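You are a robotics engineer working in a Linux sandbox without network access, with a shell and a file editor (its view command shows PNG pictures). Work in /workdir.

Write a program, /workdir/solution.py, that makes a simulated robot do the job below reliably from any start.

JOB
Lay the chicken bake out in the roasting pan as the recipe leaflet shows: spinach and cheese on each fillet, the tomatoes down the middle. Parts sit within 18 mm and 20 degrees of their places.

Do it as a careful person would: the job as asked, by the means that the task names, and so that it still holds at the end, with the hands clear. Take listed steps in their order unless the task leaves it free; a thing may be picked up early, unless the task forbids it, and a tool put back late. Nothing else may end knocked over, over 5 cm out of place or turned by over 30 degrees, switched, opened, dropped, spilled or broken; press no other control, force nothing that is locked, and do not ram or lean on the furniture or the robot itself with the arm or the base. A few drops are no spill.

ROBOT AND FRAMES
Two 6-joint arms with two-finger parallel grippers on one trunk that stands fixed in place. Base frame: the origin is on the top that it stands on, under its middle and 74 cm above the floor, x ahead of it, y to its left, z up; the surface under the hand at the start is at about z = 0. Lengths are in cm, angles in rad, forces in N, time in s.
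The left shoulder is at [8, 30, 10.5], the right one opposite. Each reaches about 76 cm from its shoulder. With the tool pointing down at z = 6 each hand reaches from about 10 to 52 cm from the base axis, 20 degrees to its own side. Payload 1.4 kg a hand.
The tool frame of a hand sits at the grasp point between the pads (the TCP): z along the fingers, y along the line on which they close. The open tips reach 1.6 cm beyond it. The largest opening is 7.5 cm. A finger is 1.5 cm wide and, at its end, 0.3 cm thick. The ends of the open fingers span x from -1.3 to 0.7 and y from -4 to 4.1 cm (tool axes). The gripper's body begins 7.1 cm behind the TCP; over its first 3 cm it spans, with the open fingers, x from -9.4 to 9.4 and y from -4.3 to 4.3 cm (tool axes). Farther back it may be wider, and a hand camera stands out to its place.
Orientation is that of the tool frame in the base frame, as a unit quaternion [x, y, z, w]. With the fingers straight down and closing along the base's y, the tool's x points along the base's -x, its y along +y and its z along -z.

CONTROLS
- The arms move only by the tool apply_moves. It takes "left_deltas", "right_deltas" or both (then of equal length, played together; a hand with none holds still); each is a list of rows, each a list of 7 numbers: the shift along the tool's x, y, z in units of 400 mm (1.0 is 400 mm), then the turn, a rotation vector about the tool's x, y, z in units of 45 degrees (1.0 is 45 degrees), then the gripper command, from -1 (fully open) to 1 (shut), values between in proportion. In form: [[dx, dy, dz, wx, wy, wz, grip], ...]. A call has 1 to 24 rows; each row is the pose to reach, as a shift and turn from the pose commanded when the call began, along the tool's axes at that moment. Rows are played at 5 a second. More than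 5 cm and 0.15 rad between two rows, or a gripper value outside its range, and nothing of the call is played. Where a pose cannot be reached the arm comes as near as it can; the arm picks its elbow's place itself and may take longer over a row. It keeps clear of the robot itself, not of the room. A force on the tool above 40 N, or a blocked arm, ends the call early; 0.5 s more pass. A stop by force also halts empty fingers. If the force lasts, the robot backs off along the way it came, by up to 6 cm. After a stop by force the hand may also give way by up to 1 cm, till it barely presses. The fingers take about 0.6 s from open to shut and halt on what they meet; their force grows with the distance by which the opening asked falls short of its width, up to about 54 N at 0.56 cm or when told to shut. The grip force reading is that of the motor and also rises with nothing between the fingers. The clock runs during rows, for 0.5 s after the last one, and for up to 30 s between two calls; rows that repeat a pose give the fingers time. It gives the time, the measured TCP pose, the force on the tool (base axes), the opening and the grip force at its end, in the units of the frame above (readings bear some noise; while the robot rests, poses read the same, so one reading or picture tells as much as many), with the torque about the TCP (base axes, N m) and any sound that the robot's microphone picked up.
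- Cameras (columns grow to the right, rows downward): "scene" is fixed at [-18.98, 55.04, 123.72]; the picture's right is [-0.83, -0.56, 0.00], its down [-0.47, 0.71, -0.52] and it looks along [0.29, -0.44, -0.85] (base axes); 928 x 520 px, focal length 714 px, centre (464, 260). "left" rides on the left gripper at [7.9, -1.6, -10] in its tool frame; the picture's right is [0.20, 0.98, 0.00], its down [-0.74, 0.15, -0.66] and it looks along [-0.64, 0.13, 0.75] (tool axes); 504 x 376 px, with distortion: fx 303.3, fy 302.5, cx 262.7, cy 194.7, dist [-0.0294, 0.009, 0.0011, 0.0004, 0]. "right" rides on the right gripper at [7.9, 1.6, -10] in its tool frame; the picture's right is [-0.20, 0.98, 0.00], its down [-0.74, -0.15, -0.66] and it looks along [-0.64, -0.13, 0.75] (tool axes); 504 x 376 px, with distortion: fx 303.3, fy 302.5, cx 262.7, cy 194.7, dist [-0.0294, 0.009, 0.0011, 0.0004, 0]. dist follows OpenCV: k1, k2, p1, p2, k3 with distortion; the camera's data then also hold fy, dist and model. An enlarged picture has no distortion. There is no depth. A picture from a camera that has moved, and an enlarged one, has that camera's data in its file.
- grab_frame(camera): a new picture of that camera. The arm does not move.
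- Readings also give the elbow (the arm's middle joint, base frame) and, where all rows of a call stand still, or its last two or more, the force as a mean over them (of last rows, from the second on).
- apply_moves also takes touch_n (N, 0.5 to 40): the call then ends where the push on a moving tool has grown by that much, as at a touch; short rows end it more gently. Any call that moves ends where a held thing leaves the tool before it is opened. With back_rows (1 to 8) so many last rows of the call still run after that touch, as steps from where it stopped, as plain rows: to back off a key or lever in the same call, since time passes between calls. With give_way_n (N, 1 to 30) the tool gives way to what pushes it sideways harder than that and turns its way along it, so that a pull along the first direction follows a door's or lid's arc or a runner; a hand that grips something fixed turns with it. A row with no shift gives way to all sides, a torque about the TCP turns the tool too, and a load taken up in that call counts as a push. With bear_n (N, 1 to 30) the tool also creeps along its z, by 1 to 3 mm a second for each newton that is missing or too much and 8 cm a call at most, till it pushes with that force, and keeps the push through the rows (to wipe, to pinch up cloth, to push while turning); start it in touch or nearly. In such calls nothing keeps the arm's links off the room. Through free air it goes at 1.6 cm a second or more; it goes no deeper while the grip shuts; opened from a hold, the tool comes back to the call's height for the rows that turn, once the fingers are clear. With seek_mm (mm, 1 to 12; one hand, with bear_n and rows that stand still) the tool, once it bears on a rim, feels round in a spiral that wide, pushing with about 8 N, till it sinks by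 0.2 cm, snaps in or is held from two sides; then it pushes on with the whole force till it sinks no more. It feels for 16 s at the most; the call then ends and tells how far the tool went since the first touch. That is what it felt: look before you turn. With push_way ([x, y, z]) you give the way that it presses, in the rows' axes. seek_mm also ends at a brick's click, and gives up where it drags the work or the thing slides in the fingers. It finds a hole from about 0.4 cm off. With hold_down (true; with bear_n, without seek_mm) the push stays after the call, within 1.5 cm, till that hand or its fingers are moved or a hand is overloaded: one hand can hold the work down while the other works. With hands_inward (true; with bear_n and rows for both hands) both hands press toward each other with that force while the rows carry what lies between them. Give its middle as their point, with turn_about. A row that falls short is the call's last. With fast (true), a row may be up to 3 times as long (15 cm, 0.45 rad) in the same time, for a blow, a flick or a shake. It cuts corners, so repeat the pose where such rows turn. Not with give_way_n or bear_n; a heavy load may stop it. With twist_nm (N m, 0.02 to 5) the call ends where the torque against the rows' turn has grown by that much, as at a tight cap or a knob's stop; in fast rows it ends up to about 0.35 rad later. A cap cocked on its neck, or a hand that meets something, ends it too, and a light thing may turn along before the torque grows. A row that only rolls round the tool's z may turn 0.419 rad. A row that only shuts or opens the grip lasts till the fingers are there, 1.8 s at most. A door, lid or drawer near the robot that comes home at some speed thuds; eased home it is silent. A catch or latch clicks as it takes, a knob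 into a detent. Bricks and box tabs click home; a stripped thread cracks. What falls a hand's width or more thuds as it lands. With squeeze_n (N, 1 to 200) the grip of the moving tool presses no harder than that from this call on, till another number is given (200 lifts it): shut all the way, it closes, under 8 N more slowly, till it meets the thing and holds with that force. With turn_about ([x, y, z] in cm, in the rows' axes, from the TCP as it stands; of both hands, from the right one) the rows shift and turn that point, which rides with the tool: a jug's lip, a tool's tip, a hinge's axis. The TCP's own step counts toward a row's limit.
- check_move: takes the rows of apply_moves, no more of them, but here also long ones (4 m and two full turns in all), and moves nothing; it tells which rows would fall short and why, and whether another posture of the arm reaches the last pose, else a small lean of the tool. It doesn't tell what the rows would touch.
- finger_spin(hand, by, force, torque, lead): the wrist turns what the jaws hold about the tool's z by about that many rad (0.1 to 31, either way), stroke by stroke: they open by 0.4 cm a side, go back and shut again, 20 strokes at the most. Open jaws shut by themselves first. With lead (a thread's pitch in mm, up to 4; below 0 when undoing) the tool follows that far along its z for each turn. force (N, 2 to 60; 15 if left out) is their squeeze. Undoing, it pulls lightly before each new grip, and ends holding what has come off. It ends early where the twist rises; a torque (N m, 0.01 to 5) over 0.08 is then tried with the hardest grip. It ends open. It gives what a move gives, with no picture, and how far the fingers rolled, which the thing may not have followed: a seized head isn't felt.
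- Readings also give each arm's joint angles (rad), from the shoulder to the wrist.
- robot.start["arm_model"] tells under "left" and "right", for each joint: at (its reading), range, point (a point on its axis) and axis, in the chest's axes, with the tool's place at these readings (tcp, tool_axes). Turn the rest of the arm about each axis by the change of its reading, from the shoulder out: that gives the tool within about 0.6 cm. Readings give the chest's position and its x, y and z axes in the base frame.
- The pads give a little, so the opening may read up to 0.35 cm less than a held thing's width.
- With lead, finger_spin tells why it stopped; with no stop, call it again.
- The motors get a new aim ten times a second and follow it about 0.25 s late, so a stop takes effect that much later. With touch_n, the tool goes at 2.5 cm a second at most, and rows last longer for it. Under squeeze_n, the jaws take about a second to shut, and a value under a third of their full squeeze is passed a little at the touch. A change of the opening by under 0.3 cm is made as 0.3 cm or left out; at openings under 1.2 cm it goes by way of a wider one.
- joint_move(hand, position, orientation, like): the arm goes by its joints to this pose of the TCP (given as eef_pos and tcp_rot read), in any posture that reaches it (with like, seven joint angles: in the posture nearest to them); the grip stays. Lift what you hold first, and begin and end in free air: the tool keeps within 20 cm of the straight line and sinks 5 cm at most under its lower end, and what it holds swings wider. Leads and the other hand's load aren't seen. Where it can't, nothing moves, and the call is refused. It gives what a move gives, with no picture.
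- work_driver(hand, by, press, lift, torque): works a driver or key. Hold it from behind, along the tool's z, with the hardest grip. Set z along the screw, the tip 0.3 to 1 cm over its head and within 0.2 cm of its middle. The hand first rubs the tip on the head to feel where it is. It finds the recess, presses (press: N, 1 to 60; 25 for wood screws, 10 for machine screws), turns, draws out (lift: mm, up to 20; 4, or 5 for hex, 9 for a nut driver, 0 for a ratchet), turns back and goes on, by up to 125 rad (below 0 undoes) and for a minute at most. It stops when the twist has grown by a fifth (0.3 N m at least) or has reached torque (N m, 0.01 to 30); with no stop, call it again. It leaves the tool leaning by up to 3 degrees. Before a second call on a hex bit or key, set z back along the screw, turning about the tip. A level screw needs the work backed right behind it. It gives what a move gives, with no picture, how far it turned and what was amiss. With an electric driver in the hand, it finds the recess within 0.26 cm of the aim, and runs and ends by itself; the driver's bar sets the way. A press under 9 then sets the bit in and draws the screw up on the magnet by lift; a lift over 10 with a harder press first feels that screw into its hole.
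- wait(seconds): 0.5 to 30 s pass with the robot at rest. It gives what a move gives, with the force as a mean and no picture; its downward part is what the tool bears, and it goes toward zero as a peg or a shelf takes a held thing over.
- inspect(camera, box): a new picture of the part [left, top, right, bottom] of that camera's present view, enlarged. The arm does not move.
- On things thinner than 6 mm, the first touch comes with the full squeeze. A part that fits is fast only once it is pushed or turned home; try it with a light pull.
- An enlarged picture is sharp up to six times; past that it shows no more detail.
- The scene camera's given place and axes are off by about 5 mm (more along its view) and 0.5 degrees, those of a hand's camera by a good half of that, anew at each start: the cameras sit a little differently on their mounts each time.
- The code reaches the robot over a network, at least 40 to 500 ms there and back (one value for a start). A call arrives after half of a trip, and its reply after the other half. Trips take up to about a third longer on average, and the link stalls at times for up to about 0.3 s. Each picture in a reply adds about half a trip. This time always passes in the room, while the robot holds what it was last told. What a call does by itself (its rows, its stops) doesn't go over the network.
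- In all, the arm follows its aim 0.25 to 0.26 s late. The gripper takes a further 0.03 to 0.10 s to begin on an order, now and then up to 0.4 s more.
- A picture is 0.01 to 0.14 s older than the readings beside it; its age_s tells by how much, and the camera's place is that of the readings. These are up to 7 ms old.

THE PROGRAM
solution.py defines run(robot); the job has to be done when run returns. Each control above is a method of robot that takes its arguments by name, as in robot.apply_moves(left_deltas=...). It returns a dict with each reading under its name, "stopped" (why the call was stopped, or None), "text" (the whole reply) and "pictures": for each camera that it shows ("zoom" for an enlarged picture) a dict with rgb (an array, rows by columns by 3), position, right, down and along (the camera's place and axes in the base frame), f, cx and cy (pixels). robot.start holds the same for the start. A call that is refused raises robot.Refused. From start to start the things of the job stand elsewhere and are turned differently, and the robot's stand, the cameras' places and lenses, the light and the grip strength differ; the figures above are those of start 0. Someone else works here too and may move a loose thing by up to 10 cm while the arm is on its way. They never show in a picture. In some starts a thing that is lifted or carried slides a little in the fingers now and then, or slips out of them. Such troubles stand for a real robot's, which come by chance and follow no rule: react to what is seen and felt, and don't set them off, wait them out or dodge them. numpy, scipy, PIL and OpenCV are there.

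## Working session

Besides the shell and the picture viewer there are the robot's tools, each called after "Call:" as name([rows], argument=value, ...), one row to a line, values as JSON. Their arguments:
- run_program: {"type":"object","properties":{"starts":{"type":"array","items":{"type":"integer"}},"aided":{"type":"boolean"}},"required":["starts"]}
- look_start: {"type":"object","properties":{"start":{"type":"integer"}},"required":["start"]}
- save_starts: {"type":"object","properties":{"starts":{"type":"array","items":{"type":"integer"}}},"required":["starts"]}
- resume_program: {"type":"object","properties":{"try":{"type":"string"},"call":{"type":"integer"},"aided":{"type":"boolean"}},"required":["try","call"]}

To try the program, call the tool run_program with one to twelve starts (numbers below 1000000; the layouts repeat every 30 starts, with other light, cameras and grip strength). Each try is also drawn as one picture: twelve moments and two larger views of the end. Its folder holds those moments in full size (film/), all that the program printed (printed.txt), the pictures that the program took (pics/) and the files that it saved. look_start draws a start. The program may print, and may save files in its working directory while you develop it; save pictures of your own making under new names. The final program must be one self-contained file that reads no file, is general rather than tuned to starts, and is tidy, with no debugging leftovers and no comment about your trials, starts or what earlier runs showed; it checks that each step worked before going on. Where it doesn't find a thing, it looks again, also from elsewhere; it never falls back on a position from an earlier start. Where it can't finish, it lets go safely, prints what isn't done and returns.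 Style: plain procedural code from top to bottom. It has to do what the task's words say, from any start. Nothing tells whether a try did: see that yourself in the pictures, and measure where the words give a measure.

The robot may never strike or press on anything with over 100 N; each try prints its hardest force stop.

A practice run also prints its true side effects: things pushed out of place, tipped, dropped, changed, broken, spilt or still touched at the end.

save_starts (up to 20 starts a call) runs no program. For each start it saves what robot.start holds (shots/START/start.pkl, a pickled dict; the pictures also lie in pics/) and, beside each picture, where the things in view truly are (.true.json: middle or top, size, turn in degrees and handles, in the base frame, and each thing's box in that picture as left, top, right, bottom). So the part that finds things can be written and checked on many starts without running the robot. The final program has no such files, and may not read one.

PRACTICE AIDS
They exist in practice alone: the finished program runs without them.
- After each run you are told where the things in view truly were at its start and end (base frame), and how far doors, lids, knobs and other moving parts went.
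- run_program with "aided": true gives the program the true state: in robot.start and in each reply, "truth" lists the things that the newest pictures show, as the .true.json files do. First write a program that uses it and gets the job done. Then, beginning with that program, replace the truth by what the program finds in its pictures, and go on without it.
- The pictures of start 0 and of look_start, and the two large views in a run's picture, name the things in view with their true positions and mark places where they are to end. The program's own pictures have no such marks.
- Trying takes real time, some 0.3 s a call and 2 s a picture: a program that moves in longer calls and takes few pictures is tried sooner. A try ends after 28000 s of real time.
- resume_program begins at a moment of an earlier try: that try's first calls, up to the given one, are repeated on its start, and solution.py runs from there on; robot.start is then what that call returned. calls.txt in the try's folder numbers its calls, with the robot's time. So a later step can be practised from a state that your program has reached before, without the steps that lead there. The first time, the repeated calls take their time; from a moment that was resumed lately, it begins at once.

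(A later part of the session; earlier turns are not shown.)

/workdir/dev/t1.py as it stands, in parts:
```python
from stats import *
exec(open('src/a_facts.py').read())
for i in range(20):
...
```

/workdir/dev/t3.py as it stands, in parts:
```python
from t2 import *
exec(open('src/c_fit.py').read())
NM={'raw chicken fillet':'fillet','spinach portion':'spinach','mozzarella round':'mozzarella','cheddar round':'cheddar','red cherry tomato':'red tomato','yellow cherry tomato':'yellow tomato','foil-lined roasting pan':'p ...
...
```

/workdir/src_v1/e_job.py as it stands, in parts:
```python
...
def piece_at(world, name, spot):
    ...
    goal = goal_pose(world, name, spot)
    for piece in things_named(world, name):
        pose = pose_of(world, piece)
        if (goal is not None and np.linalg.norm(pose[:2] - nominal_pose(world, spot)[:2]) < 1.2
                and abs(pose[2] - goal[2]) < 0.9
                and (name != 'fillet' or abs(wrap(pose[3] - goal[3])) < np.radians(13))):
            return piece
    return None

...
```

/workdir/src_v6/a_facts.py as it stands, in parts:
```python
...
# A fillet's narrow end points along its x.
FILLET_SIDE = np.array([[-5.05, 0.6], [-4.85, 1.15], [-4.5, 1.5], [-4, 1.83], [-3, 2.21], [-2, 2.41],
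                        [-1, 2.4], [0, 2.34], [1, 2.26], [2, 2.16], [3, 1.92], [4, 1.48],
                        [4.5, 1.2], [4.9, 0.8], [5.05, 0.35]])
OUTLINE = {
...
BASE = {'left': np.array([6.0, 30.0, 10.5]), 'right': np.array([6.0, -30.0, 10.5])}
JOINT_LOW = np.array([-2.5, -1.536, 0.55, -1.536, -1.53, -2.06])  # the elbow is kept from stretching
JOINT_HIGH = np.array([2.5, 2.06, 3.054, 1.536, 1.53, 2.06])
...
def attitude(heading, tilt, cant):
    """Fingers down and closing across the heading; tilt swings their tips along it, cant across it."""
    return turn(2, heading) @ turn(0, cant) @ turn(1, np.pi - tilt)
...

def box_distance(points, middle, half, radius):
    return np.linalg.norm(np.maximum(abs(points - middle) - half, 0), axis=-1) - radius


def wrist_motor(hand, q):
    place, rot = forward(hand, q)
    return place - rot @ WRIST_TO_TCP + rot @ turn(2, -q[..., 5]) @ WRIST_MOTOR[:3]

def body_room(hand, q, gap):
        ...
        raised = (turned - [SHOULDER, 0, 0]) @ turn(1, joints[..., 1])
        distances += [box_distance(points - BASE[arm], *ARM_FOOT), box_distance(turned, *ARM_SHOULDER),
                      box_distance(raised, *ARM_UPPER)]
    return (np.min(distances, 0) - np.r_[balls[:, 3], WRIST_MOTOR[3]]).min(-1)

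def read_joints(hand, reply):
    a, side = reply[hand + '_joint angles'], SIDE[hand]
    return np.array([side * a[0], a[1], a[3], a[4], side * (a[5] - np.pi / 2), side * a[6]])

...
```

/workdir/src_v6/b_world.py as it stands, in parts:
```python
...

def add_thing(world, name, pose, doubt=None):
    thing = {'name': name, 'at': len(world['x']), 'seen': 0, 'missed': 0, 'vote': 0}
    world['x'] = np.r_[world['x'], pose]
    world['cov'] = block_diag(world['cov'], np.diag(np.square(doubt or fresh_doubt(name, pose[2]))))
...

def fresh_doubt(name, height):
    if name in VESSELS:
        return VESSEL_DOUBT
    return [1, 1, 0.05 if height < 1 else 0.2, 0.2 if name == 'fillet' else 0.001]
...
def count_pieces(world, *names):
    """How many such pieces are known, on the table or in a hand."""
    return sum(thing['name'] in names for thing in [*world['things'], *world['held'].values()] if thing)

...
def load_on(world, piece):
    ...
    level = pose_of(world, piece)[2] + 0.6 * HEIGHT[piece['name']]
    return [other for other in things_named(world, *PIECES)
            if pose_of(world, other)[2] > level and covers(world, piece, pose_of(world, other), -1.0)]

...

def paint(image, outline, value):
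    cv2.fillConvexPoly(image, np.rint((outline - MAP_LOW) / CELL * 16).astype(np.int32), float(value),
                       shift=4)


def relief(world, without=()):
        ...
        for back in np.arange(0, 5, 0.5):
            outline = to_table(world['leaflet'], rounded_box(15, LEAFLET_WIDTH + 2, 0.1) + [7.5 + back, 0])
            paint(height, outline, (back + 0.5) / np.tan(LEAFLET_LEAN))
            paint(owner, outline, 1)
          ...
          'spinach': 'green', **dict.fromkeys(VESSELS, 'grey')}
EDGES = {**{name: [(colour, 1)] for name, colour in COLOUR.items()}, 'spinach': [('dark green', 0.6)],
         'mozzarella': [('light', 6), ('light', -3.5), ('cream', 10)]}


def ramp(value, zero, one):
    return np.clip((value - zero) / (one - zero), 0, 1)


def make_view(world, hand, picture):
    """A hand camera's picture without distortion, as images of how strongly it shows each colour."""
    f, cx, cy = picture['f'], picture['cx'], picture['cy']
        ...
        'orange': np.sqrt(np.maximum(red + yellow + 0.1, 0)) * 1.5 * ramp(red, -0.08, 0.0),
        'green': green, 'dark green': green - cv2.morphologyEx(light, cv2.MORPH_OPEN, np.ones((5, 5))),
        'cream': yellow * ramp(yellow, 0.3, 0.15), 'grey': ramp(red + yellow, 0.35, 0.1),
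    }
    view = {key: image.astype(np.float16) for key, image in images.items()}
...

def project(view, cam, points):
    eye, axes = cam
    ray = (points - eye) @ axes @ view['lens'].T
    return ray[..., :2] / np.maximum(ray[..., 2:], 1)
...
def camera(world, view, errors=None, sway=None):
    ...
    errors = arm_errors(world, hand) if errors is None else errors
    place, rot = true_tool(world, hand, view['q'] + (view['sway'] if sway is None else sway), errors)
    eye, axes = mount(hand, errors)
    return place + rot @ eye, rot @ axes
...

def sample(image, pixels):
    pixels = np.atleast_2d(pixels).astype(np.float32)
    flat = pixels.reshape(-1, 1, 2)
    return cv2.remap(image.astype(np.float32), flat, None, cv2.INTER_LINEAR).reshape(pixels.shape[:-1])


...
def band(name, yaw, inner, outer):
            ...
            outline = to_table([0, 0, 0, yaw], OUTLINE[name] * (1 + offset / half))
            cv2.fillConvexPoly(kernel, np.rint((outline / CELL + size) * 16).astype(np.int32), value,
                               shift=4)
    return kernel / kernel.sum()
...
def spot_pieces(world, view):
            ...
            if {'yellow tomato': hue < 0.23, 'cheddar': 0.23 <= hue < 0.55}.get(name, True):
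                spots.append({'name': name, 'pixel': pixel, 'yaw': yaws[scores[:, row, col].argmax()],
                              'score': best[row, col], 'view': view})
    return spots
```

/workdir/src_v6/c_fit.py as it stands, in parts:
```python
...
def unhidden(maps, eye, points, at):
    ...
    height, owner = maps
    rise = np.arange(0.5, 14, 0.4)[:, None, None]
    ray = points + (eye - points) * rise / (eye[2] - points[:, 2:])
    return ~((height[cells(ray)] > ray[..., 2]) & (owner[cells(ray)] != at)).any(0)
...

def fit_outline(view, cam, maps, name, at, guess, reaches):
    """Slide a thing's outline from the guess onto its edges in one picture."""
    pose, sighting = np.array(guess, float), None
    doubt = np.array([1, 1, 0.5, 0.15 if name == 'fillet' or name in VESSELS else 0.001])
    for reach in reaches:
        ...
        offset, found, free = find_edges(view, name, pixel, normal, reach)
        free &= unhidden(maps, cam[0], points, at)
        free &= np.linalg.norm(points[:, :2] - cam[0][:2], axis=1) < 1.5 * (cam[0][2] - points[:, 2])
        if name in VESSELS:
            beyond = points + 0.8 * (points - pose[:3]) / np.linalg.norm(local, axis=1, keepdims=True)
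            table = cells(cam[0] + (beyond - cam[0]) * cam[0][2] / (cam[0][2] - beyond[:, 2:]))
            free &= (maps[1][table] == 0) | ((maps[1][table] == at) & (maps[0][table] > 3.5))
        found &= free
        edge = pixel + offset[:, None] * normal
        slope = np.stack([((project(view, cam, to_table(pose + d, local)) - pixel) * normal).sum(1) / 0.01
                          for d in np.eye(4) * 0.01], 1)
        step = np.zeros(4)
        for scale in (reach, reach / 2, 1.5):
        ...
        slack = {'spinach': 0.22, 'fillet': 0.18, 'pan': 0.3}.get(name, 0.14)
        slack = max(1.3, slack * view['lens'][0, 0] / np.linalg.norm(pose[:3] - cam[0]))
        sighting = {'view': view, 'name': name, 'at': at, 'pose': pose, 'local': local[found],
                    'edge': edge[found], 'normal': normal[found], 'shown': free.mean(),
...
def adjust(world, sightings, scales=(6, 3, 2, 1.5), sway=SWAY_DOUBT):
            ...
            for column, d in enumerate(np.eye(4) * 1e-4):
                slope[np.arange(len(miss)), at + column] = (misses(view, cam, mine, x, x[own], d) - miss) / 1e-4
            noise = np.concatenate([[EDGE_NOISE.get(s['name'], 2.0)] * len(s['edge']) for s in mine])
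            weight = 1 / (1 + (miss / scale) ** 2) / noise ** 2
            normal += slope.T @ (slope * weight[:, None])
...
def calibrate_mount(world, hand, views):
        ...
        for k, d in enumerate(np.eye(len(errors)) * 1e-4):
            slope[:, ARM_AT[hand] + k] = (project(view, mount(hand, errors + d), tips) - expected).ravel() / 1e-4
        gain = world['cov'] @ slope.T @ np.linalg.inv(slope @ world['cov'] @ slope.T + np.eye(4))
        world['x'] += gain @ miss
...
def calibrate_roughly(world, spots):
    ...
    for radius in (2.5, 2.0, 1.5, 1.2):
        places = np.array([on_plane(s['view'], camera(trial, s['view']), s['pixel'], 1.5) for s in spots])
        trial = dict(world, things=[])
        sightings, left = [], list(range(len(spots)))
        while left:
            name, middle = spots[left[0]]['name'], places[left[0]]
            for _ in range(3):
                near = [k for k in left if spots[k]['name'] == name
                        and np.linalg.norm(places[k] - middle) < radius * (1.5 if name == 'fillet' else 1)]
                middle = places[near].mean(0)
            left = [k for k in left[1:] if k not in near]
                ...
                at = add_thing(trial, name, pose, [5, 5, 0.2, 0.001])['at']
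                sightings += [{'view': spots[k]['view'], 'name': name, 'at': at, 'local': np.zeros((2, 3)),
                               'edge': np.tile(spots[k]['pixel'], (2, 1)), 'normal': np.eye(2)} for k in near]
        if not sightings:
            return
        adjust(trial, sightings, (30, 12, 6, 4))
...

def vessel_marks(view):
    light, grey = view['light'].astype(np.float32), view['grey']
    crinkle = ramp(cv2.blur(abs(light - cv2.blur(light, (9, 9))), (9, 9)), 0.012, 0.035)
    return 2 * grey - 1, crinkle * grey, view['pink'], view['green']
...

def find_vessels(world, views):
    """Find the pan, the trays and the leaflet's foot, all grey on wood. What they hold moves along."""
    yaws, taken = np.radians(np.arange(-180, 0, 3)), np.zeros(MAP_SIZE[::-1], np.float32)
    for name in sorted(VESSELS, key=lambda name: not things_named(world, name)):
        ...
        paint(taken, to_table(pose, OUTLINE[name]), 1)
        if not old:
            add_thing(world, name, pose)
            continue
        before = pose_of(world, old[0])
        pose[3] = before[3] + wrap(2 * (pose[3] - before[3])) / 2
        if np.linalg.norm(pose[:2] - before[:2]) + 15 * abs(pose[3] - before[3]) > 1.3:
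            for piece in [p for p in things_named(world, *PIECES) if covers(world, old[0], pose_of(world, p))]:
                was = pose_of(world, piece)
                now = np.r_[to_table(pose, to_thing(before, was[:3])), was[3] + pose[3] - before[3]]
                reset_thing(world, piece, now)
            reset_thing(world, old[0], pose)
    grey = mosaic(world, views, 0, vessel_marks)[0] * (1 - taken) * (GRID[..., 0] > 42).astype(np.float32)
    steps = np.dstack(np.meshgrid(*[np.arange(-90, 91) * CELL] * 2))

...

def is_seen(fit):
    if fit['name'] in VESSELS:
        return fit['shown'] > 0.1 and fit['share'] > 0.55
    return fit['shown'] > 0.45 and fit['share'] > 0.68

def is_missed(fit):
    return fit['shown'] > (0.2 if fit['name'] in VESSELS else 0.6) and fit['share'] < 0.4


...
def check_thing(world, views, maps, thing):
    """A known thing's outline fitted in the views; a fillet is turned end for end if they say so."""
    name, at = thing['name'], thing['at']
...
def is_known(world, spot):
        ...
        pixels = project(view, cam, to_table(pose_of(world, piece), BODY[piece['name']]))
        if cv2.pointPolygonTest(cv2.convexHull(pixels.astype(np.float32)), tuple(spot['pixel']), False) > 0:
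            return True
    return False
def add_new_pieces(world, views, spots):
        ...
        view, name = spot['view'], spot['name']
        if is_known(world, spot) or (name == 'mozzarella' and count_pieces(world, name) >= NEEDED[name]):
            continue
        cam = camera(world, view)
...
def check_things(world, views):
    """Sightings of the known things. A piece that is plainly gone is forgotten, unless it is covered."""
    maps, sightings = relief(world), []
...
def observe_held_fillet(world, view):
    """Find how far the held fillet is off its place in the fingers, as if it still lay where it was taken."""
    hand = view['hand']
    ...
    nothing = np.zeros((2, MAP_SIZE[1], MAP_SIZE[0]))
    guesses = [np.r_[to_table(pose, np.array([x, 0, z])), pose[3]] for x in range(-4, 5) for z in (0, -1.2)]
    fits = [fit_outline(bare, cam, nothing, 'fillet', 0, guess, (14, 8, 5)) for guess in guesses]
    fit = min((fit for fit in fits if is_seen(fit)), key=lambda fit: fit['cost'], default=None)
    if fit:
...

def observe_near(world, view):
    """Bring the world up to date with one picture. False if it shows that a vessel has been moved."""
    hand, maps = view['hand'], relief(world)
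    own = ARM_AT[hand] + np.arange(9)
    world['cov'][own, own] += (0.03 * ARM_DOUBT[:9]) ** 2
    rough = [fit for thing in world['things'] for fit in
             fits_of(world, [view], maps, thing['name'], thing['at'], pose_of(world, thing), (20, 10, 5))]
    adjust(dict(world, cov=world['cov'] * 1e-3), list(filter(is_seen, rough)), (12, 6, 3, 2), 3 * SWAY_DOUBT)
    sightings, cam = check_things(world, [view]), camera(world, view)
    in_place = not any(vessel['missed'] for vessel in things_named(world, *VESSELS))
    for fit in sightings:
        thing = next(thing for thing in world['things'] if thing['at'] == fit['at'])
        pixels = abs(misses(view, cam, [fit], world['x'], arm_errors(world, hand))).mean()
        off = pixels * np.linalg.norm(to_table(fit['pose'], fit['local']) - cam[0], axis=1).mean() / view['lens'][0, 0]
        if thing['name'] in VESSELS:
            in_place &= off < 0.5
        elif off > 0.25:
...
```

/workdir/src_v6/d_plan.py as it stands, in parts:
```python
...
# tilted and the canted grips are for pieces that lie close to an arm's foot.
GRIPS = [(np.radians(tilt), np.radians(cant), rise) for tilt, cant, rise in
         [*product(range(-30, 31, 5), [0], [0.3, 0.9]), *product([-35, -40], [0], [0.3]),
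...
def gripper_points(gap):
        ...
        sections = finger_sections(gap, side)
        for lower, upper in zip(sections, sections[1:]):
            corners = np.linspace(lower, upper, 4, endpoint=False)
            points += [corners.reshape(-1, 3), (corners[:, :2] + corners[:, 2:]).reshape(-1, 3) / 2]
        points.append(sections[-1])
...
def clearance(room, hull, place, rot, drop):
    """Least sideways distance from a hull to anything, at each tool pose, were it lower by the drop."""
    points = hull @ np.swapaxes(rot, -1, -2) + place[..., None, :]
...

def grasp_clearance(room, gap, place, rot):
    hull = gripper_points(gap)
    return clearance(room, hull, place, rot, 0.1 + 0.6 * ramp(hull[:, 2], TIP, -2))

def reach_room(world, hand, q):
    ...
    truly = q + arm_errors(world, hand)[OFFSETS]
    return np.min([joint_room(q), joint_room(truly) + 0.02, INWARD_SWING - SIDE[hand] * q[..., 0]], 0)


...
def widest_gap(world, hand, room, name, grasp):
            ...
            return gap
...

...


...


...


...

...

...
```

```bash
cd /workdir && python dev/sv.py 018_start1 018_start12 > /tmp/sv_before.txt 2>&1; cat /tmp/sv_before.txt | cut -c1-300; cat > /tmp/tidy1.py <<'E'
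def edit(path, pairs):
    s = open(path).read()
    for a, b in pairs:
        assert s.count(a) == 1, (path, s.count(a), a)
        s = s.replace(a, b)
    open(path, 'w').write(s.rstrip('\n') + '\n')

edit('src/a_facts.py', [
("""FILLET_SIDE = np.array([[-5.05, 0.6], [-4.85, 1.15], [-4.5, 1.5], [-4, 1.83], [-3, 2.21], [-2, 2.41],
                        [-1, 2.4], [0, 2.34], [1, 2.26], [2, 2.16], [3, 1.92], [4, 1.48],
                        [4.5, 1.2], [4.9, 0.8], [5.05, 0.35]])""",
"""FILLET_SIDE = np.array([[-5.05, 0.6], [-4.85, 1.15], [-4.5, 1.5], [-4, 1.83], [-3, 2.21],
                        [-2, 2.41], [-1, 2.4], [0, 2.34], [1, 2.26], [2, 2.16], [3, 1.92],
                        [4, 1.48], [4.5, 1.2], [4.9, 0.8], [5.05, 0.35]])"""),
("# the elbow is kept from stretching", "# the elbow stays bent"),
('''"""Fingers down and closing across the heading; tilt swings their tips along it, cant across it."""''',
 '''"""Fingers down, closing across the heading; tilt swings their tips along it, cant across it."""'''),
("""        distances += [box_distance(points - BASE[arm], *ARM_FOOT), box_distance(turned, *ARM_SHOULDER),
                      box_distance(raised, *ARM_UPPER)]""",
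"""        distances += [box_distance(points - BASE[arm], *ARM_FOOT),
                      box_distance(turned, *ARM_SHOULDER), box_distance(raised, *ARM_UPPER)]"""),
("def read_joints(hand, reply):\n", 'def read_joints(hand, reply):\n    """The six moving joints in a reply, signed so that one model serves both arms."""\n'),
("def wrist_motor(hand, q):\n", 'def wrist_motor(hand, q):\n    """Where the motor that stands out behind the wrist is."""\n'),
("def box_distance(points, middle, half, radius):\n", 'def box_distance(points, middle, half, radius):\n    """Distance of the points from a rounded box."""\n'),
])

edit('src/b_world.py', [
("""def add_thing(world, name, pose, doubt=None):
""", '''def add_thing(world, name, pose, doubt=None):
    """Enter a thing. It counts the pictures that saw or missed it, and a fillet's votes for its end."""
'''.replace('Enter a thing. It counts the pictures that saw or missed it, and a fillet\'s votes for its end.',
            'Enter a thing, with counts of the pictures that have seen it and that have missed it.')),
("def fresh_doubt(name, height):\n", 'def fresh_doubt(name, height):\n    """How far a thing\'s x, y, z and yaw may be off before the pictures have been fitted."""\n'),
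("""    return sum(thing['name'] in names for thing in [*world['things'], *world['held'].values()] if thing)""",
"""    held = [piece for piece in world['held'].values() if piece]
    return sum(thing['name'] in names for thing in world['things'] + held)"""),
("""    return [other for other in things_named(world, *PIECES)
            if pose_of(world, other)[2] > level and covers(world, piece, pose_of(world, other), -1.0)]""",
"""    higher = [other for other in things_named(world, *PIECES) if pose_of(world, other)[2] > level]
    return [other for other in higher if covers(world, piece, pose_of(world, other), -1.0)]"""),
("""def paint(image, outline, value):
    cv2.fillConvexPoly(image, np.rint((outline - MAP_LOW) / CELL * 16).astype(np.int32), float(value),
                       shift=4)""",
'''def paint(image, outline, value):
    """Fill a convex outline on a map."""
    corners = np.rint((outline - MAP_LOW) / CELL * 16).astype(np.int32)
    cv2.fillConvexPoly(image, corners, float(value), shift=4)'''),
("""            outline = to_table(world['leaflet'], rounded_box(15, LEAFLET_WIDTH + 2, 0.1) + [7.5 + back, 0])
""", """            slab = rounded_box(15, LEAFLET_WIDTH + 2, 0.1) + [7.5 + back, 0]
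            outline = to_table(world['leaflet'], slab)
"""),
("""EDGES = {**{name: [(colour, 1)] for name, colour in COLOUR.items()}, 'spinach': [('dark green', 0.6)],
""", """EDGES = {**{name: [(colour, 1)] for name, colour in COLOUR.items()},
         'spinach': [('dark green', 0.6)],
"""),
("def ramp(value, zero, one):\n", 'def ramp(value, zero, one):\n    """Goes straight from 0 to 1 between two values, and is level beyond them."""\n'),
('''"""A hand camera's picture without distortion, as images of how strongly it shows each colour."""''',
 '''"""A hand camera's picture, undistorted, as images of how strongly it shows each colour."""'''),
("""        'green': green, 'dark green': green - cv2.morphologyEx(light, cv2.MORPH_OPEN, np.ones((5, 5))),
""", """        'green': green,
        'dark green': green - cv2.morphologyEx(light, cv2.MORPH_OPEN, np.ones((5, 5))),
"""),
("def project(view, cam, points):\n", 'def project(view, cam, points):\n    """The pixels at which a camera (its place and axes) shows the points."""\n'),
("""    place, rot = true_tool(world, hand, view['q'] + (view['sway'] if sway is None else sway), errors)
""", """    sway = view['sway'] if sway is None else sway
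    place, rot = true_tool(world, hand, view['q'] + sway, errors)
"""),
("""def sample(image, pixels):
    pixels = np.atleast_2d(pixels).astype(np.float32)
    flat = pixels.reshape(-1, 1, 2)
    return cv2.remap(image.astype(np.float32), flat, None, cv2.INTER_LINEAR).reshape(pixels.shape[:-1])""",
'''def sample(image, pixels):
    """An image's values at the pixels, interpolated."""
    pixels = np.atleast_2d(pixels).astype(np.float32)
    values = cv2.remap(image.astype(np.float32), pixels.reshape(-1, 1, 2), None, cv2.INTER_LINEAR)
    return values.reshape(pixels.shape[:-1])'''),
("""            cv2.fillConvexPoly(kernel, np.rint((outline / CELL + size) * 16).astype(np.int32), value,
                               shift=4)""",
"""            corners = np.rint((outline / CELL + size) * 16).astype(np.int32)
            cv2.fillConvexPoly(kernel, corners, value, shift=4)"""),
("""                spots.append({'name': name, 'pixel': pixel, 'yaw': yaws[scores[:, row, col].argmax()],
                              'score': best[row, col], 'view': view})""",
"""                spots.append({'name': name, 'view': view, 'pixel': pixel, 'score': best[row, col],
                              'yaw': yaws[scores[:, row, col].argmax()]})"""),
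])

edit('src/c_fit.py', [
("""    rise = np.arange(0.5, 14, 0.4)[:, None, None]
    ray = points + (eye - points) * rise / (eye[2] - points[:, 2:])""",
"""    climb = np.arange(0.5, 14, 0.4)[:, None, None]
    ray = points + (eye - points) * climb / (eye[2] - points[:, 2:])"""),
("""def fit_outline(view, cam, maps, name, at, guess, reaches):
    \"\"\"Slide a thing's outline from the guess onto its edges in one picture.\"\"\"
    pose, sighting = np.array(guess, float), None
""", """def against_table(maps, eye, points, middle, at):
    \"\"\"Which points of a vessel's rim have bare table, or its own wall, showing just outside them.\"\"\"
    height, owner = maps
    beyond = points + 0.8 * (points - middle) / np.linalg.norm(points - middle, axis=1)[:, None]
    table = cells(eye + (beyond - eye) * eye[2] / (eye[2] - beyond[:, 2:]))
    return (owner[table] == 0) | ((owner[table] == at) & (height[table] > 3.5))


def fit_outline(view, cam, maps, name, at, guess, reaches):
    \"\"\"Slide a thing's outline from the guess onto its edges in one picture.

    The sighting tells how much of the outline is shown, and what share of that lies on an edge.
    \"\"\"
    eye, pose, sighting = cam[0], np.array(guess, float), None
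"""),
("""        free &= unhidden(maps, cam[0], points, at)
        free &= np.linalg.norm(points[:, :2] - cam[0][:2], axis=1) < 1.5 * (cam[0][2] - points[:, 2])
        if name in VESSELS:
            beyond = points + 0.8 * (points - pose[:3]) / np.linalg.norm(local, axis=1, keepdims=True)
            table = cells(cam[0] + (beyond - cam[0]) * cam[0][2] / (cam[0][2] - beyond[:, 2:]))
            free &= (maps[1][table] == 0) | ((maps[1][table] == at) & (maps[0][table] > 3.5))
""", """        free &= unhidden(maps, eye, points, at)
        free &= np.linalg.norm(points[:, :2] - eye[:2], axis=1) < 1.5 * (eye[2] - points[:, 2])
        if name in VESSELS:
            free &= against_table(maps, eye, points, pose[:3], at)
"""),
("""        slope = np.stack([((project(view, cam, to_table(pose + d, local)) - pixel) * normal).sum(1) / 0.01
                          for d in np.eye(4) * 0.01], 1)
""", """        moved = [project(view, cam, to_table(pose + d, local)) for d in np.eye(4) * 0.01]
        slope = ((moved - pixel) * normal).sum(2).T / 0.01
"""),
("np.linalg.norm(pose[:3] - cam[0]))\n", "np.linalg.norm(pose[:3] - eye))\n"),
("""                slope[np.arange(len(miss)), at + column] = (misses(view, cam, mine, x, x[own], d) - miss) / 1e-4
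            noise = np.concatenate([[EDGE_NOISE.get(s['name'], 2.0)] * len(s['edge']) for s in mine])
""", """                nudged = misses(view, cam, mine, x, x[own], d)
                slope[np.arange(len(miss)), at + column] = (nudged - miss) / 1e-4
            noise = np.concatenate([[EDGE_NOISE.get(s['name'], 2)] * len(s['edge']) for s in mine])
"""),
("""            slope[:, ARM_AT[hand] + k] = (project(view, mount(hand, errors + d), tips) - expected).ravel() / 1e-4
""", """            moved = project(view, mount(hand, errors + d), tips)
            slope[:, ARM_AT[hand] + k] = (moved - expected).ravel() / 1e-4
"""),
("""        places = np.array([on_plane(s['view'], camera(trial, s['view']), s['pixel'], 1.5) for s in spots])
""", """        places = np.array([on_plane(s['view'], camera(trial, s['view']), s['pixel'], 1.5)
                           for s in spots])
"""),
("""            for _ in range(3):
                near = [k for k in left if spots[k]['name'] == name
                        and np.linalg.norm(places[k] - middle) < radius * (1.5 if name == 'fillet' else 1)]
""", """            reach = radius * (1.5 if name == 'fillet' else 1)
            for _ in range(3):
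                near = [k for k in left
                        if spots[k]['name'] == name and np.linalg.norm(places[k] - middle) < reach]
"""),
("""                sightings += [{'view': spots[k]['view'], 'name': name, 'at': at, 'local': np.zeros((2, 3)),
                               'edge': np.tile(spots[k]['pixel'], (2, 1)), 'normal': np.eye(2)} for k in near]
""", """                sightings += [{'view': spots[k]['view'], 'name': name, 'at': at,
                               'local': np.zeros((2, 3)), 'normal': np.eye(2),
                               'edge': np.tile(spots[k]['pixel'], (2, 1))} for k in near]
"""),
("def vessel_marks(view):\n", 'def vessel_marks(view):\n    """Images that tell the vessels apart: grey against wood, foil, chicken and spinach."""\n'),
("""def find_vessels(world, views):
    \"\"\"Find the pan, the trays and the leaflet's foot, all grey on wood. What they hold moves along.\"\"\"
""", """def move_vessel(world, vessel, pose):
    \"\"\"If a vessel is found off its known pose, move it there with all that it holds.\"\"\"
    before = pose_of(world, vessel)
    yaw = wrap(2 * (pose[3] - before[3])) / 2
    pose = np.r_[pose[:3], before[3] + yaw]
    if np.linalg.norm(pose[:2] - before[:2]) + 15 * abs(yaw) > 1.3:
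        for piece in things_named(world, *PIECES):
            was = pose_of(world, piece)
            if covers(world, vessel, was):
                place = to_table(pose, to_thing(before, was[:3]))
                reset_thing(world, piece, np.r_[place, was[3] + yaw])
        reset_thing(world, vessel, pose)


def find_vessels(world, views):
    \"\"\"Find the pan and the trays, and then the leaflet on the table that they leave free.\"\"\"
"""),
("""        if not old:
            add_thing(world, name, pose)
            continue
        before = pose_of(world, old[0])
        pose[3] = before[3] + wrap(2 * (pose[3] - before[3])) / 2
        if np.linalg.norm(pose[:2] - before[:2]) + 15 * abs(pose[3] - before[3]) > 1.3:
            for piece in [p for p in things_named(world, *PIECES) if covers(world, old[0], pose_of(world, p))]:
                was = pose_of(world, piece)
                now = np.r_[to_table(pose, to_thing(before, was[:3])), was[3] + pose[3] - before[3]]
                reset_thing(world, piece, now)
            reset_thing(world, old[0], pose)
    grey = mosaic(world, views, 0, vessel_marks)[0] * (1 - taken) * (GRID[..., 0] > 42).astype(np.float32)
""", """        if old:
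            move_vessel(world, old[0], pose)
        else:
            add_thing(world, name, pose)
    find_leaflet(world, views, (taken == 0) & (GRID[..., 0] > 42))


def find_leaflet(world, views, region):
    \"\"\"Find the leaflet's foot, a straight edge from wood to grey, so that the arms keep off it.\"\"\"
    grey = mosaic(world, views, 0, vessel_marks)[0] * region
"""),
("def is_seen(fit):\n", 'def is_seen(fit):\n    """Whether enough of a fitted outline lies on edges of the picture."""\n'),
("def is_missed(fit):\n", 'def is_missed(fit):\n    """Whether the thing would show in the picture, but does not."""\n'),
('''"""A known thing's outline fitted in the views; a fillet is turned end for end if they say so."""''',
 '''"""A known thing's sightings in the views; a fillet is turned end for end if they say so."""'''),
("""        if cv2.pointPolygonTest(cv2.convexHull(pixels.astype(np.float32)), tuple(spot['pixel']), False) > 0:
""", """        hull = cv2.convexHull(pixels.astype(np.float32))
        if cv2.pointPolygonTest(hull, tuple(spot['pixel']), False) > 0:
"""),
("""        if is_known(world, spot) or (name == 'mozzarella' and count_pieces(world, name) >= NEEDED[name]):
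""", """        all_found = name == 'mozzarella' and count_pieces(world, name) >= NEEDED[name]
        if all_found or is_known(world, spot):
"""),
('''"""Sightings of the known things. A piece that is plainly gone is forgotten, unless it is covered."""''',
 '''"""Sightings of the known things. An uncovered piece that is plainly gone is forgotten."""'''),
('''"""Find how far the held fillet is off its place in the fingers, as if it still lay where it was taken."""''',
 '''"""Find how far the held fillet has slid in the fingers, as if it lay where it was taken."""'''),
("""    guesses = [np.r_[to_table(pose, np.array([x, 0, z])), pose[3]] for x in range(-4, 5) for z in (0, -1.2)]
""", """    guesses = [np.r_[to_table(pose, np.array([x, 0, z])), pose[3]]
               for x in range(-4, 5) for z in (0, -1.2)]
"""),
("""def observe_near(world, view):
    \"\"\"Bring the world up to date with one picture. False if it shows that a vessel has been moved.\"\"\"
    hand, maps = view['hand'], relief(world)
    own = ARM_AT[hand] + np.arange(9)
    world['cov'][own, own] += (0.03 * ARM_DOUBT[:9]) ** 2
    rough = [fit for thing in world['things'] for fit in
             fits_of(world, [view], maps, thing['name'], thing['at'], pose_of(world, thing), (20, 10, 5))]
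    adjust(dict(world, cov=world['cov'] * 1e-3), list(filter(is_seen, rough)), (12, 6, 3, 2), 3 * SWAY_DOUBT)
    sightings, cam = check_things(world, [view]), camera(world, view)
    in_place = not any(vessel['missed'] for vessel in things_named(world, *VESSELS))
    for fit in sightings:
        thing = next(thing for thing in world['things'] if thing['at'] == fit['at'])
        pixels = abs(misses(view, cam, [fit], world['x'], arm_errors(world, hand))).mean()
        off = pixels * np.linalg.norm(to_table(fit['pose'], fit['local']) - cam[0], axis=1).mean() / view['lens'][0, 0]
        if thing['name'] in VESSELS:
""", """def find_sway(world, view):
    \"\"\"Find the joints' play in one picture, with all else held where it is known to be.\"\"\"
    maps, fits = relief(world), []
    for thing in world['things']:
        pose = pose_of(world, thing)
        fits += fits_of(world, [view], maps, thing['name'], thing['at'], pose, (20, 10, 5))
    frozen = dict(world, cov=world['cov'] * 1e-3)
    adjust(frozen, [fit for fit in fits if is_seen(fit)], (12, 6, 3, 2), 3 * SWAY_DOUBT)


def displacement(world, fit):
    \"\"\"How far a sighted thing's edges are, on average, from where they were known to be.\"\"\"
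    view = fit['view']
    cam = camera(world, view)
    pixels = abs(misses(view, cam, [fit], world['x'], arm_errors(world, view['hand']))).mean()
    distance = np.linalg.norm(to_table(fit['pose'], fit['local']) - cam[0], axis=1).mean()
    return pixels * distance / view['lens'][0, 0]


def observe_near(world, view):
    \"\"\"Bring the world up to date with one picture. False if it shows that a vessel has moved.\"\"\"
    hand = view['hand']
    own = ARM_AT[hand] + np.arange(9)
    world['cov'][own, own] += (0.03 * ARM_DOUBT[:9]) ** 2  # the arm's errors change with posture
    find_sway(world, view)
    sightings = check_things(world, [view])
    in_place = not any(vessel['missed'] for vessel in things_named(world, *VESSELS))
    for fit in sightings:
        thing = next(thing for thing in world['things'] if thing['at'] == fit['at'])
        off = displacement(world, fit)
        if thing['name'] in VESSELS:
"""),
])
E
python /tmp/tidy1.py && grep -n '.\{101,\}' src/[abc]*.py
```

```text
018_start1 {} {} 19 err 0.09 [('fillet tray', array([35.7, 31.8, -0.1, -1.6]), 99), ('topping tray', array([ 37.2, -27.5,  -0. ,  -1.6]), 99), ('red tomato', array([ 27.2, -34.7,   0.4,  -0. ]), np.float64(6.7))] minseen 4 23s 279 MB
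018_start12 {} {} 19 err 0.11 [] minseen 4 23s 291 MB
src/c_fit.py:50:    """Which points of a vessel's rim have bare table, or its own wall, showing just outside them."""
```

```bash
cd /workdir && cat > /tmp/tidy2.py <<'E'
exec(open('/tmp/tidy1.py').read().split("edit('src/a_facts.py'")[0])
edit('src/c_fit.py', [
('"""Which points of a vessel\'s rim have bare table, or its own wall, showing just outside them."""',
 '"""Which points of a vessel\'s rim have bare table, or its own wall, showing just outside."""')])
edit('src/d_plan.py', [
("""GRIPS = [(np.radians(tilt), np.radians(cant), rise) for tilt, cant, rise in""",
 """GRIPS = [(np.radians(tilt), np.radians(cant), height) for tilt, cant, height in"""),
("""        for lower, upper in zip(sections, sections[1:]):
            corners = np.linspace(lower, upper, 4, endpoint=False)
""", """        for front, back in zip(sections, sections[1:]):
            corners = np.linspace(front, back, 4, endpoint=False)
"""),
('''"""Least sideways distance from a hull to anything, at each tool pose, were it lower by the drop."""''',
 '''"""Least sideways distance from a hull to anything, at each pose, were it lower by the drop."""'''),
("def grasp_clearance(room, gap, place, rot):\n", 'def grasp_clearance(room, gap, place, rot):\n    """The gripper\'s clearance at a grasp, where only the fingertips may come down close."""\n'),
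("""    return np.min([joint_room(q), joint_room(truly) + 0.02, INWARD_SWING - SIDE[hand] * q[..., 0]], 0)
""", """    swing = INWARD_SWING - SIDE[hand] * q[..., 0]
    return np.min([joint_room(q), joint_room(truly) + 0.02, swing], 0)
"""),
("""        if grasp_clearance(room, gap, *grasp) > spare / 2 - 0.3 and self_room(world, hand, q, gap) > 1.2:
""", """        outside = grasp_clearance(room, gap, *grasp)
        if outside > spare / 2 - 0.3 and self_room(world, hand, q, gap) > 1.2:
"""),
("""    tilt, cant, rise = grip
    rot = attitude(heading, tilt, cant)
    rise += 0.2 * name.endswith('tomato') + (WIDTH[name] + SPARE) / 2 * abs(np.sin(cant))
    pinch = pose[:3] + [0, 0, rise + 0.7 * abs(np.sin(tilt)) + 0.6 * np.cos(tilt)]
""", """    tilt, cant, height = grip
    rot = attitude(heading, tilt, cant)
    height += 0.2 * name.endswith('tomato') + (WIDTH[name] + SPARE) / 2 * abs(np.sin(cant))
    pinch = pose[:3] + [0, 0, height + 0.7 * abs(np.sin(tilt)) + 0.6 * np.cos(tilt)]
"""),
('''"""The shift for each cm of lift from a grasp: straight up, but back along the fingers by the arm's foot."""''',
 '''"""The shift for each cm of lift: straight up, but back along the fingers by the arm's foot."""'''),
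('''"""How awkward each of these grasps is for an arm; infinite where it has no room or cannot reach."""''',
 '''"""How awkward each of these grasps is for an arm; infinite where it lacks room or reach."""'''),
("""    place, rot = map(np.array, zip(*[grasp_pose(world, name, pose, grip, headings) for grip in GRIPS]))
    effort = np.array([[0.5 * (tilt / 0.35) ** 2 + 20 * abs(cant) + 0.75 * (rise > 0.5)]
                       for tilt, cant, rise in GRIPS])
""", """    grasps = [grasp_pose(world, name, pose, grip, headings) for grip in GRIPS]
    place, rot = map(np.array, zip(*grasps))
    effort = np.array([[0.5 * (tilt / 0.35) ** 2 + 20 * abs(cant) + 0.75 * (height > 0.5)]
                       for tilt, cant, height in GRIPS])
"""),
('''"""The leg's grip on its piece at a pose, with the best heading there; None if there is no room."""''',
 '''"""The leg's grip on its piece at a pose, with the best heading there; None without room."""'''),
("""    return grasp_pose(world, name, pose, GRIPS[way[1]], headings[way]) if np.isfinite(costs[way]) else None
""", """    if np.isinf(costs[way]):
        return None
    return grasp_pose(world, name, pose, GRIPS[way[1]], headings[way])
"""),
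("""    return cells(to_table(pose, np.vstack([OUTLINE[name] * scale * part for part in (1, 0.7, 0.35)])))
""", """    rings = [OUTLINE[name] * scale * part for part in (1, 0.7, 0.35)]
    return cells(to_table(pose, np.vstack(rings)))
"""),
("""    return [thing for thing in world['things'] if thing['at'] in owner[under][height[under] > pose[2] + 0.6]]
""", """    higher = owner[under][height[under] > pose[2] + 0.6]
    return [thing for thing in world['things'] if thing['at'] in higher]
"""),
('''"""Free poses at which a piece may be put by for a while, each with a cost; its own tray is best."""''',
 '''"""Free poses at which a piece may be put by, each with a cost; its own tray is best."""'''),
("""        for x, y, yaw in product(np.arange(-half[0], half[0], step), np.arange(-half[1], half[1], step), yaws):
""", """        for x, y, yaw in product(*(np.arange(-end, end, step) for end in half), yaws):
"""),
("""def make_leg(piece, pose, ways, place=None):
    \"\"\"One pick and set-down of a piece; it ends at a place of the recipe if that is given.\"\"\"
""", """def make_leg(piece, pose, ways, place=None):
    \"\"\"One pick and set-down of a piece, by the cheapest way; it may end at a place of the recipe.\"\"\"
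""".replace("One pick and set-down of a piece, by the cheapest way; it may end at a place of the recipe.", "One pick and set-down of a piece by the cheapest way, maybe to a place of the recipe.")),
("""        toll, flat = REGRASP_COST + np.array([toll for _, toll in rests]), rest.reshape(len(rest), -1)
""", """        toll = REGRASP_COST + np.array([toll for _, toll in rests])
        flat = rest.reshape(len(rest), -1)
"""),
('''"""The best resting pose for a piece, given the cost of each way to hold it, and the ways there."""''',
 '''"""The best resting pose for a piece, given each way's cost to take it, and the ways there."""'''),
("""    best = q[np.minimum(reach_room(world, hand, q), JOINT_MARGIN / 2).argmax()]
    return np.clip(best, JOINT_LOW, JOINT_HIGH)
""", """    best = q[np.minimum(reach_room(world, hand, q), JOINT_MARGIN / 2).argmax()]
    return world['aim'][hand] if np.isnan(best).any() else np.clip(best, JOINT_LOW, JOINT_HIGH)
"""),
('''"""Postures that lead from the arm's present one to the goal, clear of everything by the margin."""''',
 '''"""Postures that lead from the present one to the goal, clear of everything by the margin."""'''),
("""        clear = np.array([clearance(room, hull, place, rot, 1.5), self_room(world, hand, path, gap)])
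""", """        clear = np.array([clearance(room, hull, place, rot, 1.5),
                          self_room(world, hand, path, gap)])
"""),
])
edit('src/e_job.py', [
("""    rows = np.c_[(place - origin) @ axes / 40, Rotation.from_matrix(axes.T @ rot).as_rotvec() / (np.pi / 4),
                 np.full(len(place), grip)]
""", """    turns = Rotation.from_matrix(axes.T @ rot).as_rotvec()
    rows = np.c_[(place - origin) @ axes / 40, turns / (np.pi / 4), np.full(len(place), grip)]
"""),
('''"""After a stop, command the present posture outright, so that rows again start from a known pose."""''',
 '''"""After a stop, command the present posture outright, so that rows start from a known pose."""'''),
("""    parked = abs(world['aim'][other] - PARKED[other]).max() < 0.1
    return (parked or move_freely(robot, world, other, PARKED[other])) and move_freely(robot, world, hand, goal)
""", """    parked = abs(world['aim'][other] - PARKED[other]).max() < 0.1
    parked = parked or move_freely(robot, world, other, PARKED[other])
    return parked and move_freely(robot, world, hand, goal)
"""),
("def take_view(robot, world, hand):\n", 'def take_view(robot, world, hand):\n    """A hand camera\'s view once the arm is still. Fingers that have lost their piece are opened."""\n'.replace("A hand camera's view once the arm is still. Fingers that have lost their piece are opened.", "A hand's view once the arm is still. Fingers that have lost their piece are opened.")),
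("""        open_wide(robot, world, hand)
        for angles, rest in SWEEPS:
            for angle in angles:
                q = np.r_[np.radians(angle + offset), rest] * [SIDE[hand], 1, 1, 1, SIDE[hand], SIDE[hand]]
                travel(robot, world, hand, q)
""", """        open_wide(robot, world, hand)
        mirror = [SIDE[hand], 1, 1, 1, SIDE[hand], SIDE[hand]]
        for angles, rest in SWEEPS:
            for angle in angles:
                travel(robot, world, hand, np.r_[np.radians(angle + offset), rest] * mirror)
"""),
("""                 counted=min(count_pieces(world, *PIECES), len(PLACES)), sway=dict.fromkeys(HANDS, np.zeros(6)))
""", """                 counted=min(count_pieces(world, *PIECES), len(PLACES)),
                 sway=dict.fromkeys(HANDS, np.zeros(6)))
"""),
('''"""Take a picture where the hand is. A survey is due if a vessel has moved or a piece is lost."""''',
 '''"""Take a picture from here. A survey is due if a vessel has moved or a piece is lost."""'''),
("""    return max([HEIGHT['pan'], *(pose_of(world, t)[2] + HEIGHT[t['name']] for t in world['things'])]) + 2.5
""", """    tops = [pose_of(world, thing)[2] + HEIGHT[thing['name']] for thing in world['things']]
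    return max([HEIGHT['pan'], *tops]) + 2.5
"""),
('''"""Come down to a height over a grasp, and look from there. False if the arm did not get there."""''',
 '''"""Come down to a height over a grasp and look. False if the arm did not get there."""'''),
('''"""Go on down to the grasp, making up for what the soft joints fall short by. True if it got there."""
    path = [over(world, hand, grasp, height) for height in (tool_now(world, hand)[0][2] - grasp[0][2], 0)]
''', '''"""Go on down to the grasp, making up for the soft joints' lag. True if it got there."""
    height = tool_now(world, hand)[0][2] - grasp[0][2]
    path = [over(world, hand, grasp, height), over(world, hand, grasp, 0)]
'''),
("""def rise(robot, world, hand):
""", """def sink(robot, world, hand):
    \"\"\"Lower the held piece straight down onto whatever is under it.\"\"\"
    place, rot = true_tool(world, hand, world['aim'][hand])
    points = held_points(world, hand) @ rot.T + place
    drop = (points[:, 2] - relief(world)[0][cells(points)]).min()
    line = [posture(world, hand, place - [0, 0, down], rot) for down in np.linspace(0, drop, 5)]
    play(robot, world, hand, line, 0.6, insist=True)


def rise(robot, world, hand):
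"""),
("def tool_now(world, hand):\n", 'def tool_now(world, hand):\n    """The tool\'s true pose at the latest readings."""\n'),
("def nominal_pose(world, spot):\n", 'def nominal_pose(world, spot):\n    """The pose on the pan\'s floor of a spot in the pan\'s frame."""\n'),
('''"""Where to set a piece down for a place of the recipe; None while what it lies on is missing."""''',
 '''"""Where to set a piece down for a place of the recipe; None while its support is missing."""'''),
('''"""The piece that sits well at a place of the recipe, or None. A new one has to sit more exactly."""
    goal = goal_pose(world, name, spot)
''', '''"""The piece that sits well at a place of the recipe, or None. A new one has to sit better."""
    goal = goal_pose(world, name, spot)
    if goal is None:
        return None
'''),
("""    for piece in things_named(world, name) if goal is not None else []:
        pose = pose_of(world, piece)
        if (np.linalg.norm(pose[:2] - nominal_pose(world, spot)[:2]) < distance and abs(pose[2] - goal[2]) < 0.9
                and (name != 'fillet' or abs(wrap(pose[3] - goal[3])) < angle)):
            return piece
""", """    for piece in things_named(world, name):
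        pose = pose_of(world, piece)
        near = np.linalg.norm(pose[:2] - nominal_pose(world, spot)[:2]) < distance
        straight = name != 'fillet' or abs(wrap(pose[3] - goal[3])) < angle
        if near and straight and abs(pose[2] - goal[2]) < 0.9:
            return piece
"""),
("""def next_leg(world, places):
    \"\"\"A leg toward one of the open places, or else one that clears the way; None if there is neither.\"\"\"
""", """def next_leg(world, places):
    \"\"\"A leg toward one of the open places, or else one that clears the way, or else None.\"\"\"
"""),
("""    goals = [(place, goal, occupants(world, place[0], goal)) for place, goal in goals if goal is not None]
""", """    goals = [(place, goal, occupants(world, place[0], goal))
             for place, goal in goals if goal is not None]
"""),
("""def is_holding(world, hand):
    held = world['held'][hand]
    return bool(held) and abs(world['reply'][hand + '_finger_gap'] - WIDTH[held['name']] + 0.15) < 0.8
""", """def is_holding(world, hand):
    \"\"\"Whether the fingers stand as far apart as their piece is wide.\"\"\"
    held, gap = world['held'][hand], world['reply'][hand + '_finger_gap']
    return bool(held) and abs(gap + 0.15 - WIDTH[held['name']]) < 0.8
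"""),
('''"""Shut the fingers gently on a piece. False, with the fingers open again, if they did not get it."""''',
 '''"""Shut the fingers gently on a piece. False, with them open again, if they did not get it."""'''),
("""    world['held'][hand] = {'name': name, 'pose': pose_of(world, piece), 'grasp': tool_now(world, hand)}
""", """    world['held'][hand] = {'name': name, 'pose': pose_of(world, piece),
                           'grasp': tool_now(world, hand)}
"""),
('''"""Pose and grasp at which to set the held piece down: the leg's end, or else where there is room."""''',
 '''"""Pose and grasp at which to set the held piece down: the leg's end, or where there is room."""'''.replace("Pose and grasp at which to set the held piece down: the leg's end, or where there is room.", "Pose and grasp for setting the held piece down: the leg's end, or where there is room.")),
("def bring_down(robot, world, leg, last_try):", "def bring_down(robot, world, leg):"),
("""    if not is_holding(world, hand) or (changed and not last_try):
        return None
""", """    if changed or not is_holding(world, hand):
        return None
"""),
("""    after = landing(world, leg)[0]
    exact = not world['stale'] and followed(grasp, pose, after - [*grasp[1] @ (world['slid'] - slid), 0])
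    if exact:
        pose, grasp = after, exact
    if not is_holding(world, hand) or (arrived and not exact and not last_try):
        rise(robot, world, hand)
        return None
    if (arrived and lower(robot, world, hand, (grasp[0] + [0, 0, 0.15], grasp[1]))) or last_try:
        return pose, grasp
""", """    after, slide = landing(world, leg)[0], grasp[1] @ (world['slid'] - slid)
    exact = not world['stale'] and followed(grasp, pose, after - [*slide, 0])
    if not is_holding(world, hand) or (arrived and not exact):
        rise(robot, world, hand)
        return None
    if arrived and lower(robot, world, hand, (exact[0] + [0, 0, 0.15], exact[1])):
        return after, exact
"""),
("""    for tries_left in reversed(range(8)):
        if tries_left == 3:
            leg.update(place=None, to=None)
        landed = bring_down(robot, world, leg, tries_left == 0)
        if not is_holding(world, hand):
            look(robot, world, hand)
            return
        if landed:
            break
    pose, grasp = landed
""", """    for tries in range(8):
        if tries == 4:
            leg.update(place=None, to=None)
        landed = bring_down(robot, world, leg)
        if not is_holding(world, hand):
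            look(robot, world, hand)
            return
        if landed:
            break
    else:
        sink(robot, world, hand)
        let_go(robot, world, hand, world['gap'][hand] + SPARE)
        rise(robot, world, hand)
        world['stale'] = True
        return
    pose, grasp = landed
"""),
])
E
python /tmp/tidy2.py && grep -n '.\{101,\}' src/*.py; cat > dev/build.sh <<'E'
#!/bin/sh
cd /workdir
python - "$1" <<'P'
import glob, sys
parts = sorted(glob.glob('src/[a-e]_*.py')) + ([] if sys.argv[1] == 'final' else ['dev/debug.py'])
open('solution.py', 'w').write('\n\n'.join(open(p).read().strip('\n') + '\n' for p in parts))
P
python -c "import solution"
E
sh dev/build.sh && python dev/sv.py 018_start1 018_start12 | cut -c1-300; timeout 400 python dev/fake.py 19 4; cat dev/fake.py
```

```text
src/e_job.py:219:    """The grasp moved along with a small change in its piece's pose; None if the change is large."""
018_start1 {} {} 19 err 0.09 [('fillet tray', array([35.7, 31.8, -0.1, -1.6]), 99), ('topping tray', array([ 37.2, -27.5,  -0. ,  -1.6]), 99), ('red tomato', array([ 27.2, -34.7,   0.4,  -0. ]), np.float64(6.7))] minseen 4 22s 279 MB
018_start12 {} {} 19 err 0.11 [] minseen 4 22s 291 MB
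19 undone [] fff*ff*fryyrssssmmcc[r t-30 c0] moves 367 t 907 short 0 self 1.2 bias -0.1 pitch -3 bad [] cpu 36
4 undone [] ffffryyrssssm*mmc[l t-10 c0]c moves 356 t 901 short 0 self 1.4 bias -0.3 pitch 1 bad [] cpu 37
from common import *
import time
exec(open('/workdir/solution.py').read().split('# ======== development')[0])
NM={'raw chicken fillet':'fillet','spinach portion':'spinach','mozzarella round':'mozzarella','cheddar round':'cheddar','red cherry tomato':'red tomato','yellow cherry tomato':'yellow tomato','foil-lined roasting pan':'pan','steel tray':'topping tray','white tray':'fillet tray'}
RED={14:(12,-37),9:(9.7,-17.1),7:None,10:(16,-37)}
class Fake:
    class Refused(Exception): pass
    def __init__(s,st,rng):
        s.start=st;s.q={h:read_joints(h,st) for h in HANDS};s.gap=dict.fromkeys(HANDS,7.5);s.n=0;s.short=0;s.minself=9;s.rng=rng;s.bias=rng.normal()*.4;s.t=0;s.bad=[]
    def rep(s):
        r={'stopped':None,'text':'','time_s':s.t}
        for h in HANDS:
            q=s.q[h];d=SIDE[h];r[h+'_joint angles']=[d*q[0],q[1],0,q[2],q[3],d*q[4]+np.pi/2,d*q[5]];r[h+'_finger_gap']=s.gap[h]
        return r
    def rows(s,kw):
        h='left' if 'left_deltas' in kw else 'right';r=np.array(kw[h+'_deltas']);p,R=forward(h,s.q[h])
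        P=p+r[:,:3]*40@R.T;Q=R@Rotation.from_rotvec(r[:,3:6]*np.pi/4).as_matrix()
        assert len(r)<=24 and np.isfinite(r).all()
        assert np.linalg.norm(np.diff(np.vstack([p,P]),axis=0),axis=1).max()<5
        return h,inverse(h,P,Q),r[-1,6]
    def check_move(s,**kw):
        h,q,g=s.rows(kw);bad=(body_room(h,q,s.gap[h])+s.bias<0).any() or (joint_room(q)<-.01).any();s.short+=bad
        return {'text':'would fall short' if bad else 'ok'}
    def apply_moves(s,squeeze_n=0,**kw):
        h,q,g=s.rows(kw);s.n+=1;s.t+=len(q)/5+.8;w=s.w
        s.gap[h]=WIDTH[w['held'][h]['name']]-.15 if w['held'][h] else (1-g)/2*7.5
        m=self_room(w,h,q,s.gap[h]).min();s.minself=min(s.minself,m)
        ht=relief(w)[0];P,R=true_tool(w,h,q);pts=gripper_points(s.gap[h])@np.swapaxes(R,1,2)+P[:,None]
        if w['held'][h] and len(q)==8 and abs(q-q[0]).max()<1e-6: ht=ht*0
        pen=(ht[cells(pts)]-pts[...,2]).max()
        if pen>0.15: s.bad.append((s.n,h,round(float(pen),1),pts.reshape(-1,3)[(ht[cells(pts)]-pts[...,2]).argmax()].round()))
        s.q[h]=q[-1];return s.rep()
    def wait(s,seconds): s.t+=seconds;return s.rep()
    def joint_move(s,hand,position,orientation,like):
        s.q[hand]=inverse(hand,np.array(position),Rotation.from_quat(orientation).as_matrix());return s.rep()
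def take_view(robot,world,hand): return {'hand':hand}
def calibrate_mount(*a): pass
def observe_held_fillet(*a): pass
def observe_near(world,view):
    for t in world['things']: t['seen']=1
    return True
def observe_table(w,views):
    if w['things']: return
    T=truth(LAY);P={}
    for t in T:
        n=NM[t['name']];p=np.r_[t['centre'][:2],t['foot_top_z'][0],np.radians(t['yaw'])*(n in VESSELS+['fillet'])];add_thing(w,n,p);P.setdefault(n,[]).append(p)
    sp=np.array(P['spinach']);f=np.array(P['fillet'])
    if 'topping tray' not in P: add_thing(w,'topping tray',[sp[:,0].max()-10.05,np.median(sp[:,1])-7.2,0,-np.pi/2])
    add_thing(w,'fillet tray',[*f[:,:2].mean(0),0,-np.pi/2])
    w['leaflet']=np.array([52.,3,0,0])
    for n in PIECES:
        while count_pieces(w,n)<NEEDED[n]:
            if n=='red tomato' and RED.get(LAY): add_thing(w,n,[*RED[LAY],0,0]);continue
            R=[p for p,c in resting_places(w,n) if c==0];add_thing(w,n,R[rng.integers(len(R))])
_pick=pick
def pick(rb,w,leg):
    p=pose_of(w,leg['piece']);r=_pick(rb,w,leg);g=GRIPS[leg['way'][1]]
    L.append('%s%s%s'%(leg['piece']['name'][0],'' if leg['place'] else '*','' if r else '!')+('[%s t%.0f c%.0f]'%(leg['hand'][0],*np.degrees(g[:2])) if p[2]<.2 else ''));return r
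for a in sys.argv[1:]:
    LAY=int(a)%30;rng=np.random.default_rng(int(a));st=start(LAY);rb=Fake(st,rng);w=rb.w=new_world(st);L=[];t=time.time()
    for h in HANDS: w['x'][ARM_AT[h]:ARM_AT[h]+6]=rng.normal(size=6)*np.radians([1,1,1,4,2,2])
    lay_out(rb,w)
    print(a,'undone',[p for p in PLACES if not piece_at(w,*p)],''.join(L),'moves',rb.n,'t',round(rb.t),'short',rb.short,'self %.1f bias %.1f pitch %.0f'%(rb.minself,rb.bias,np.degrees(w['x'][ARM_AT['right']+3])),'bad',rb.bad[:4],'cpu',round(time.time()-t),flush=True)
```

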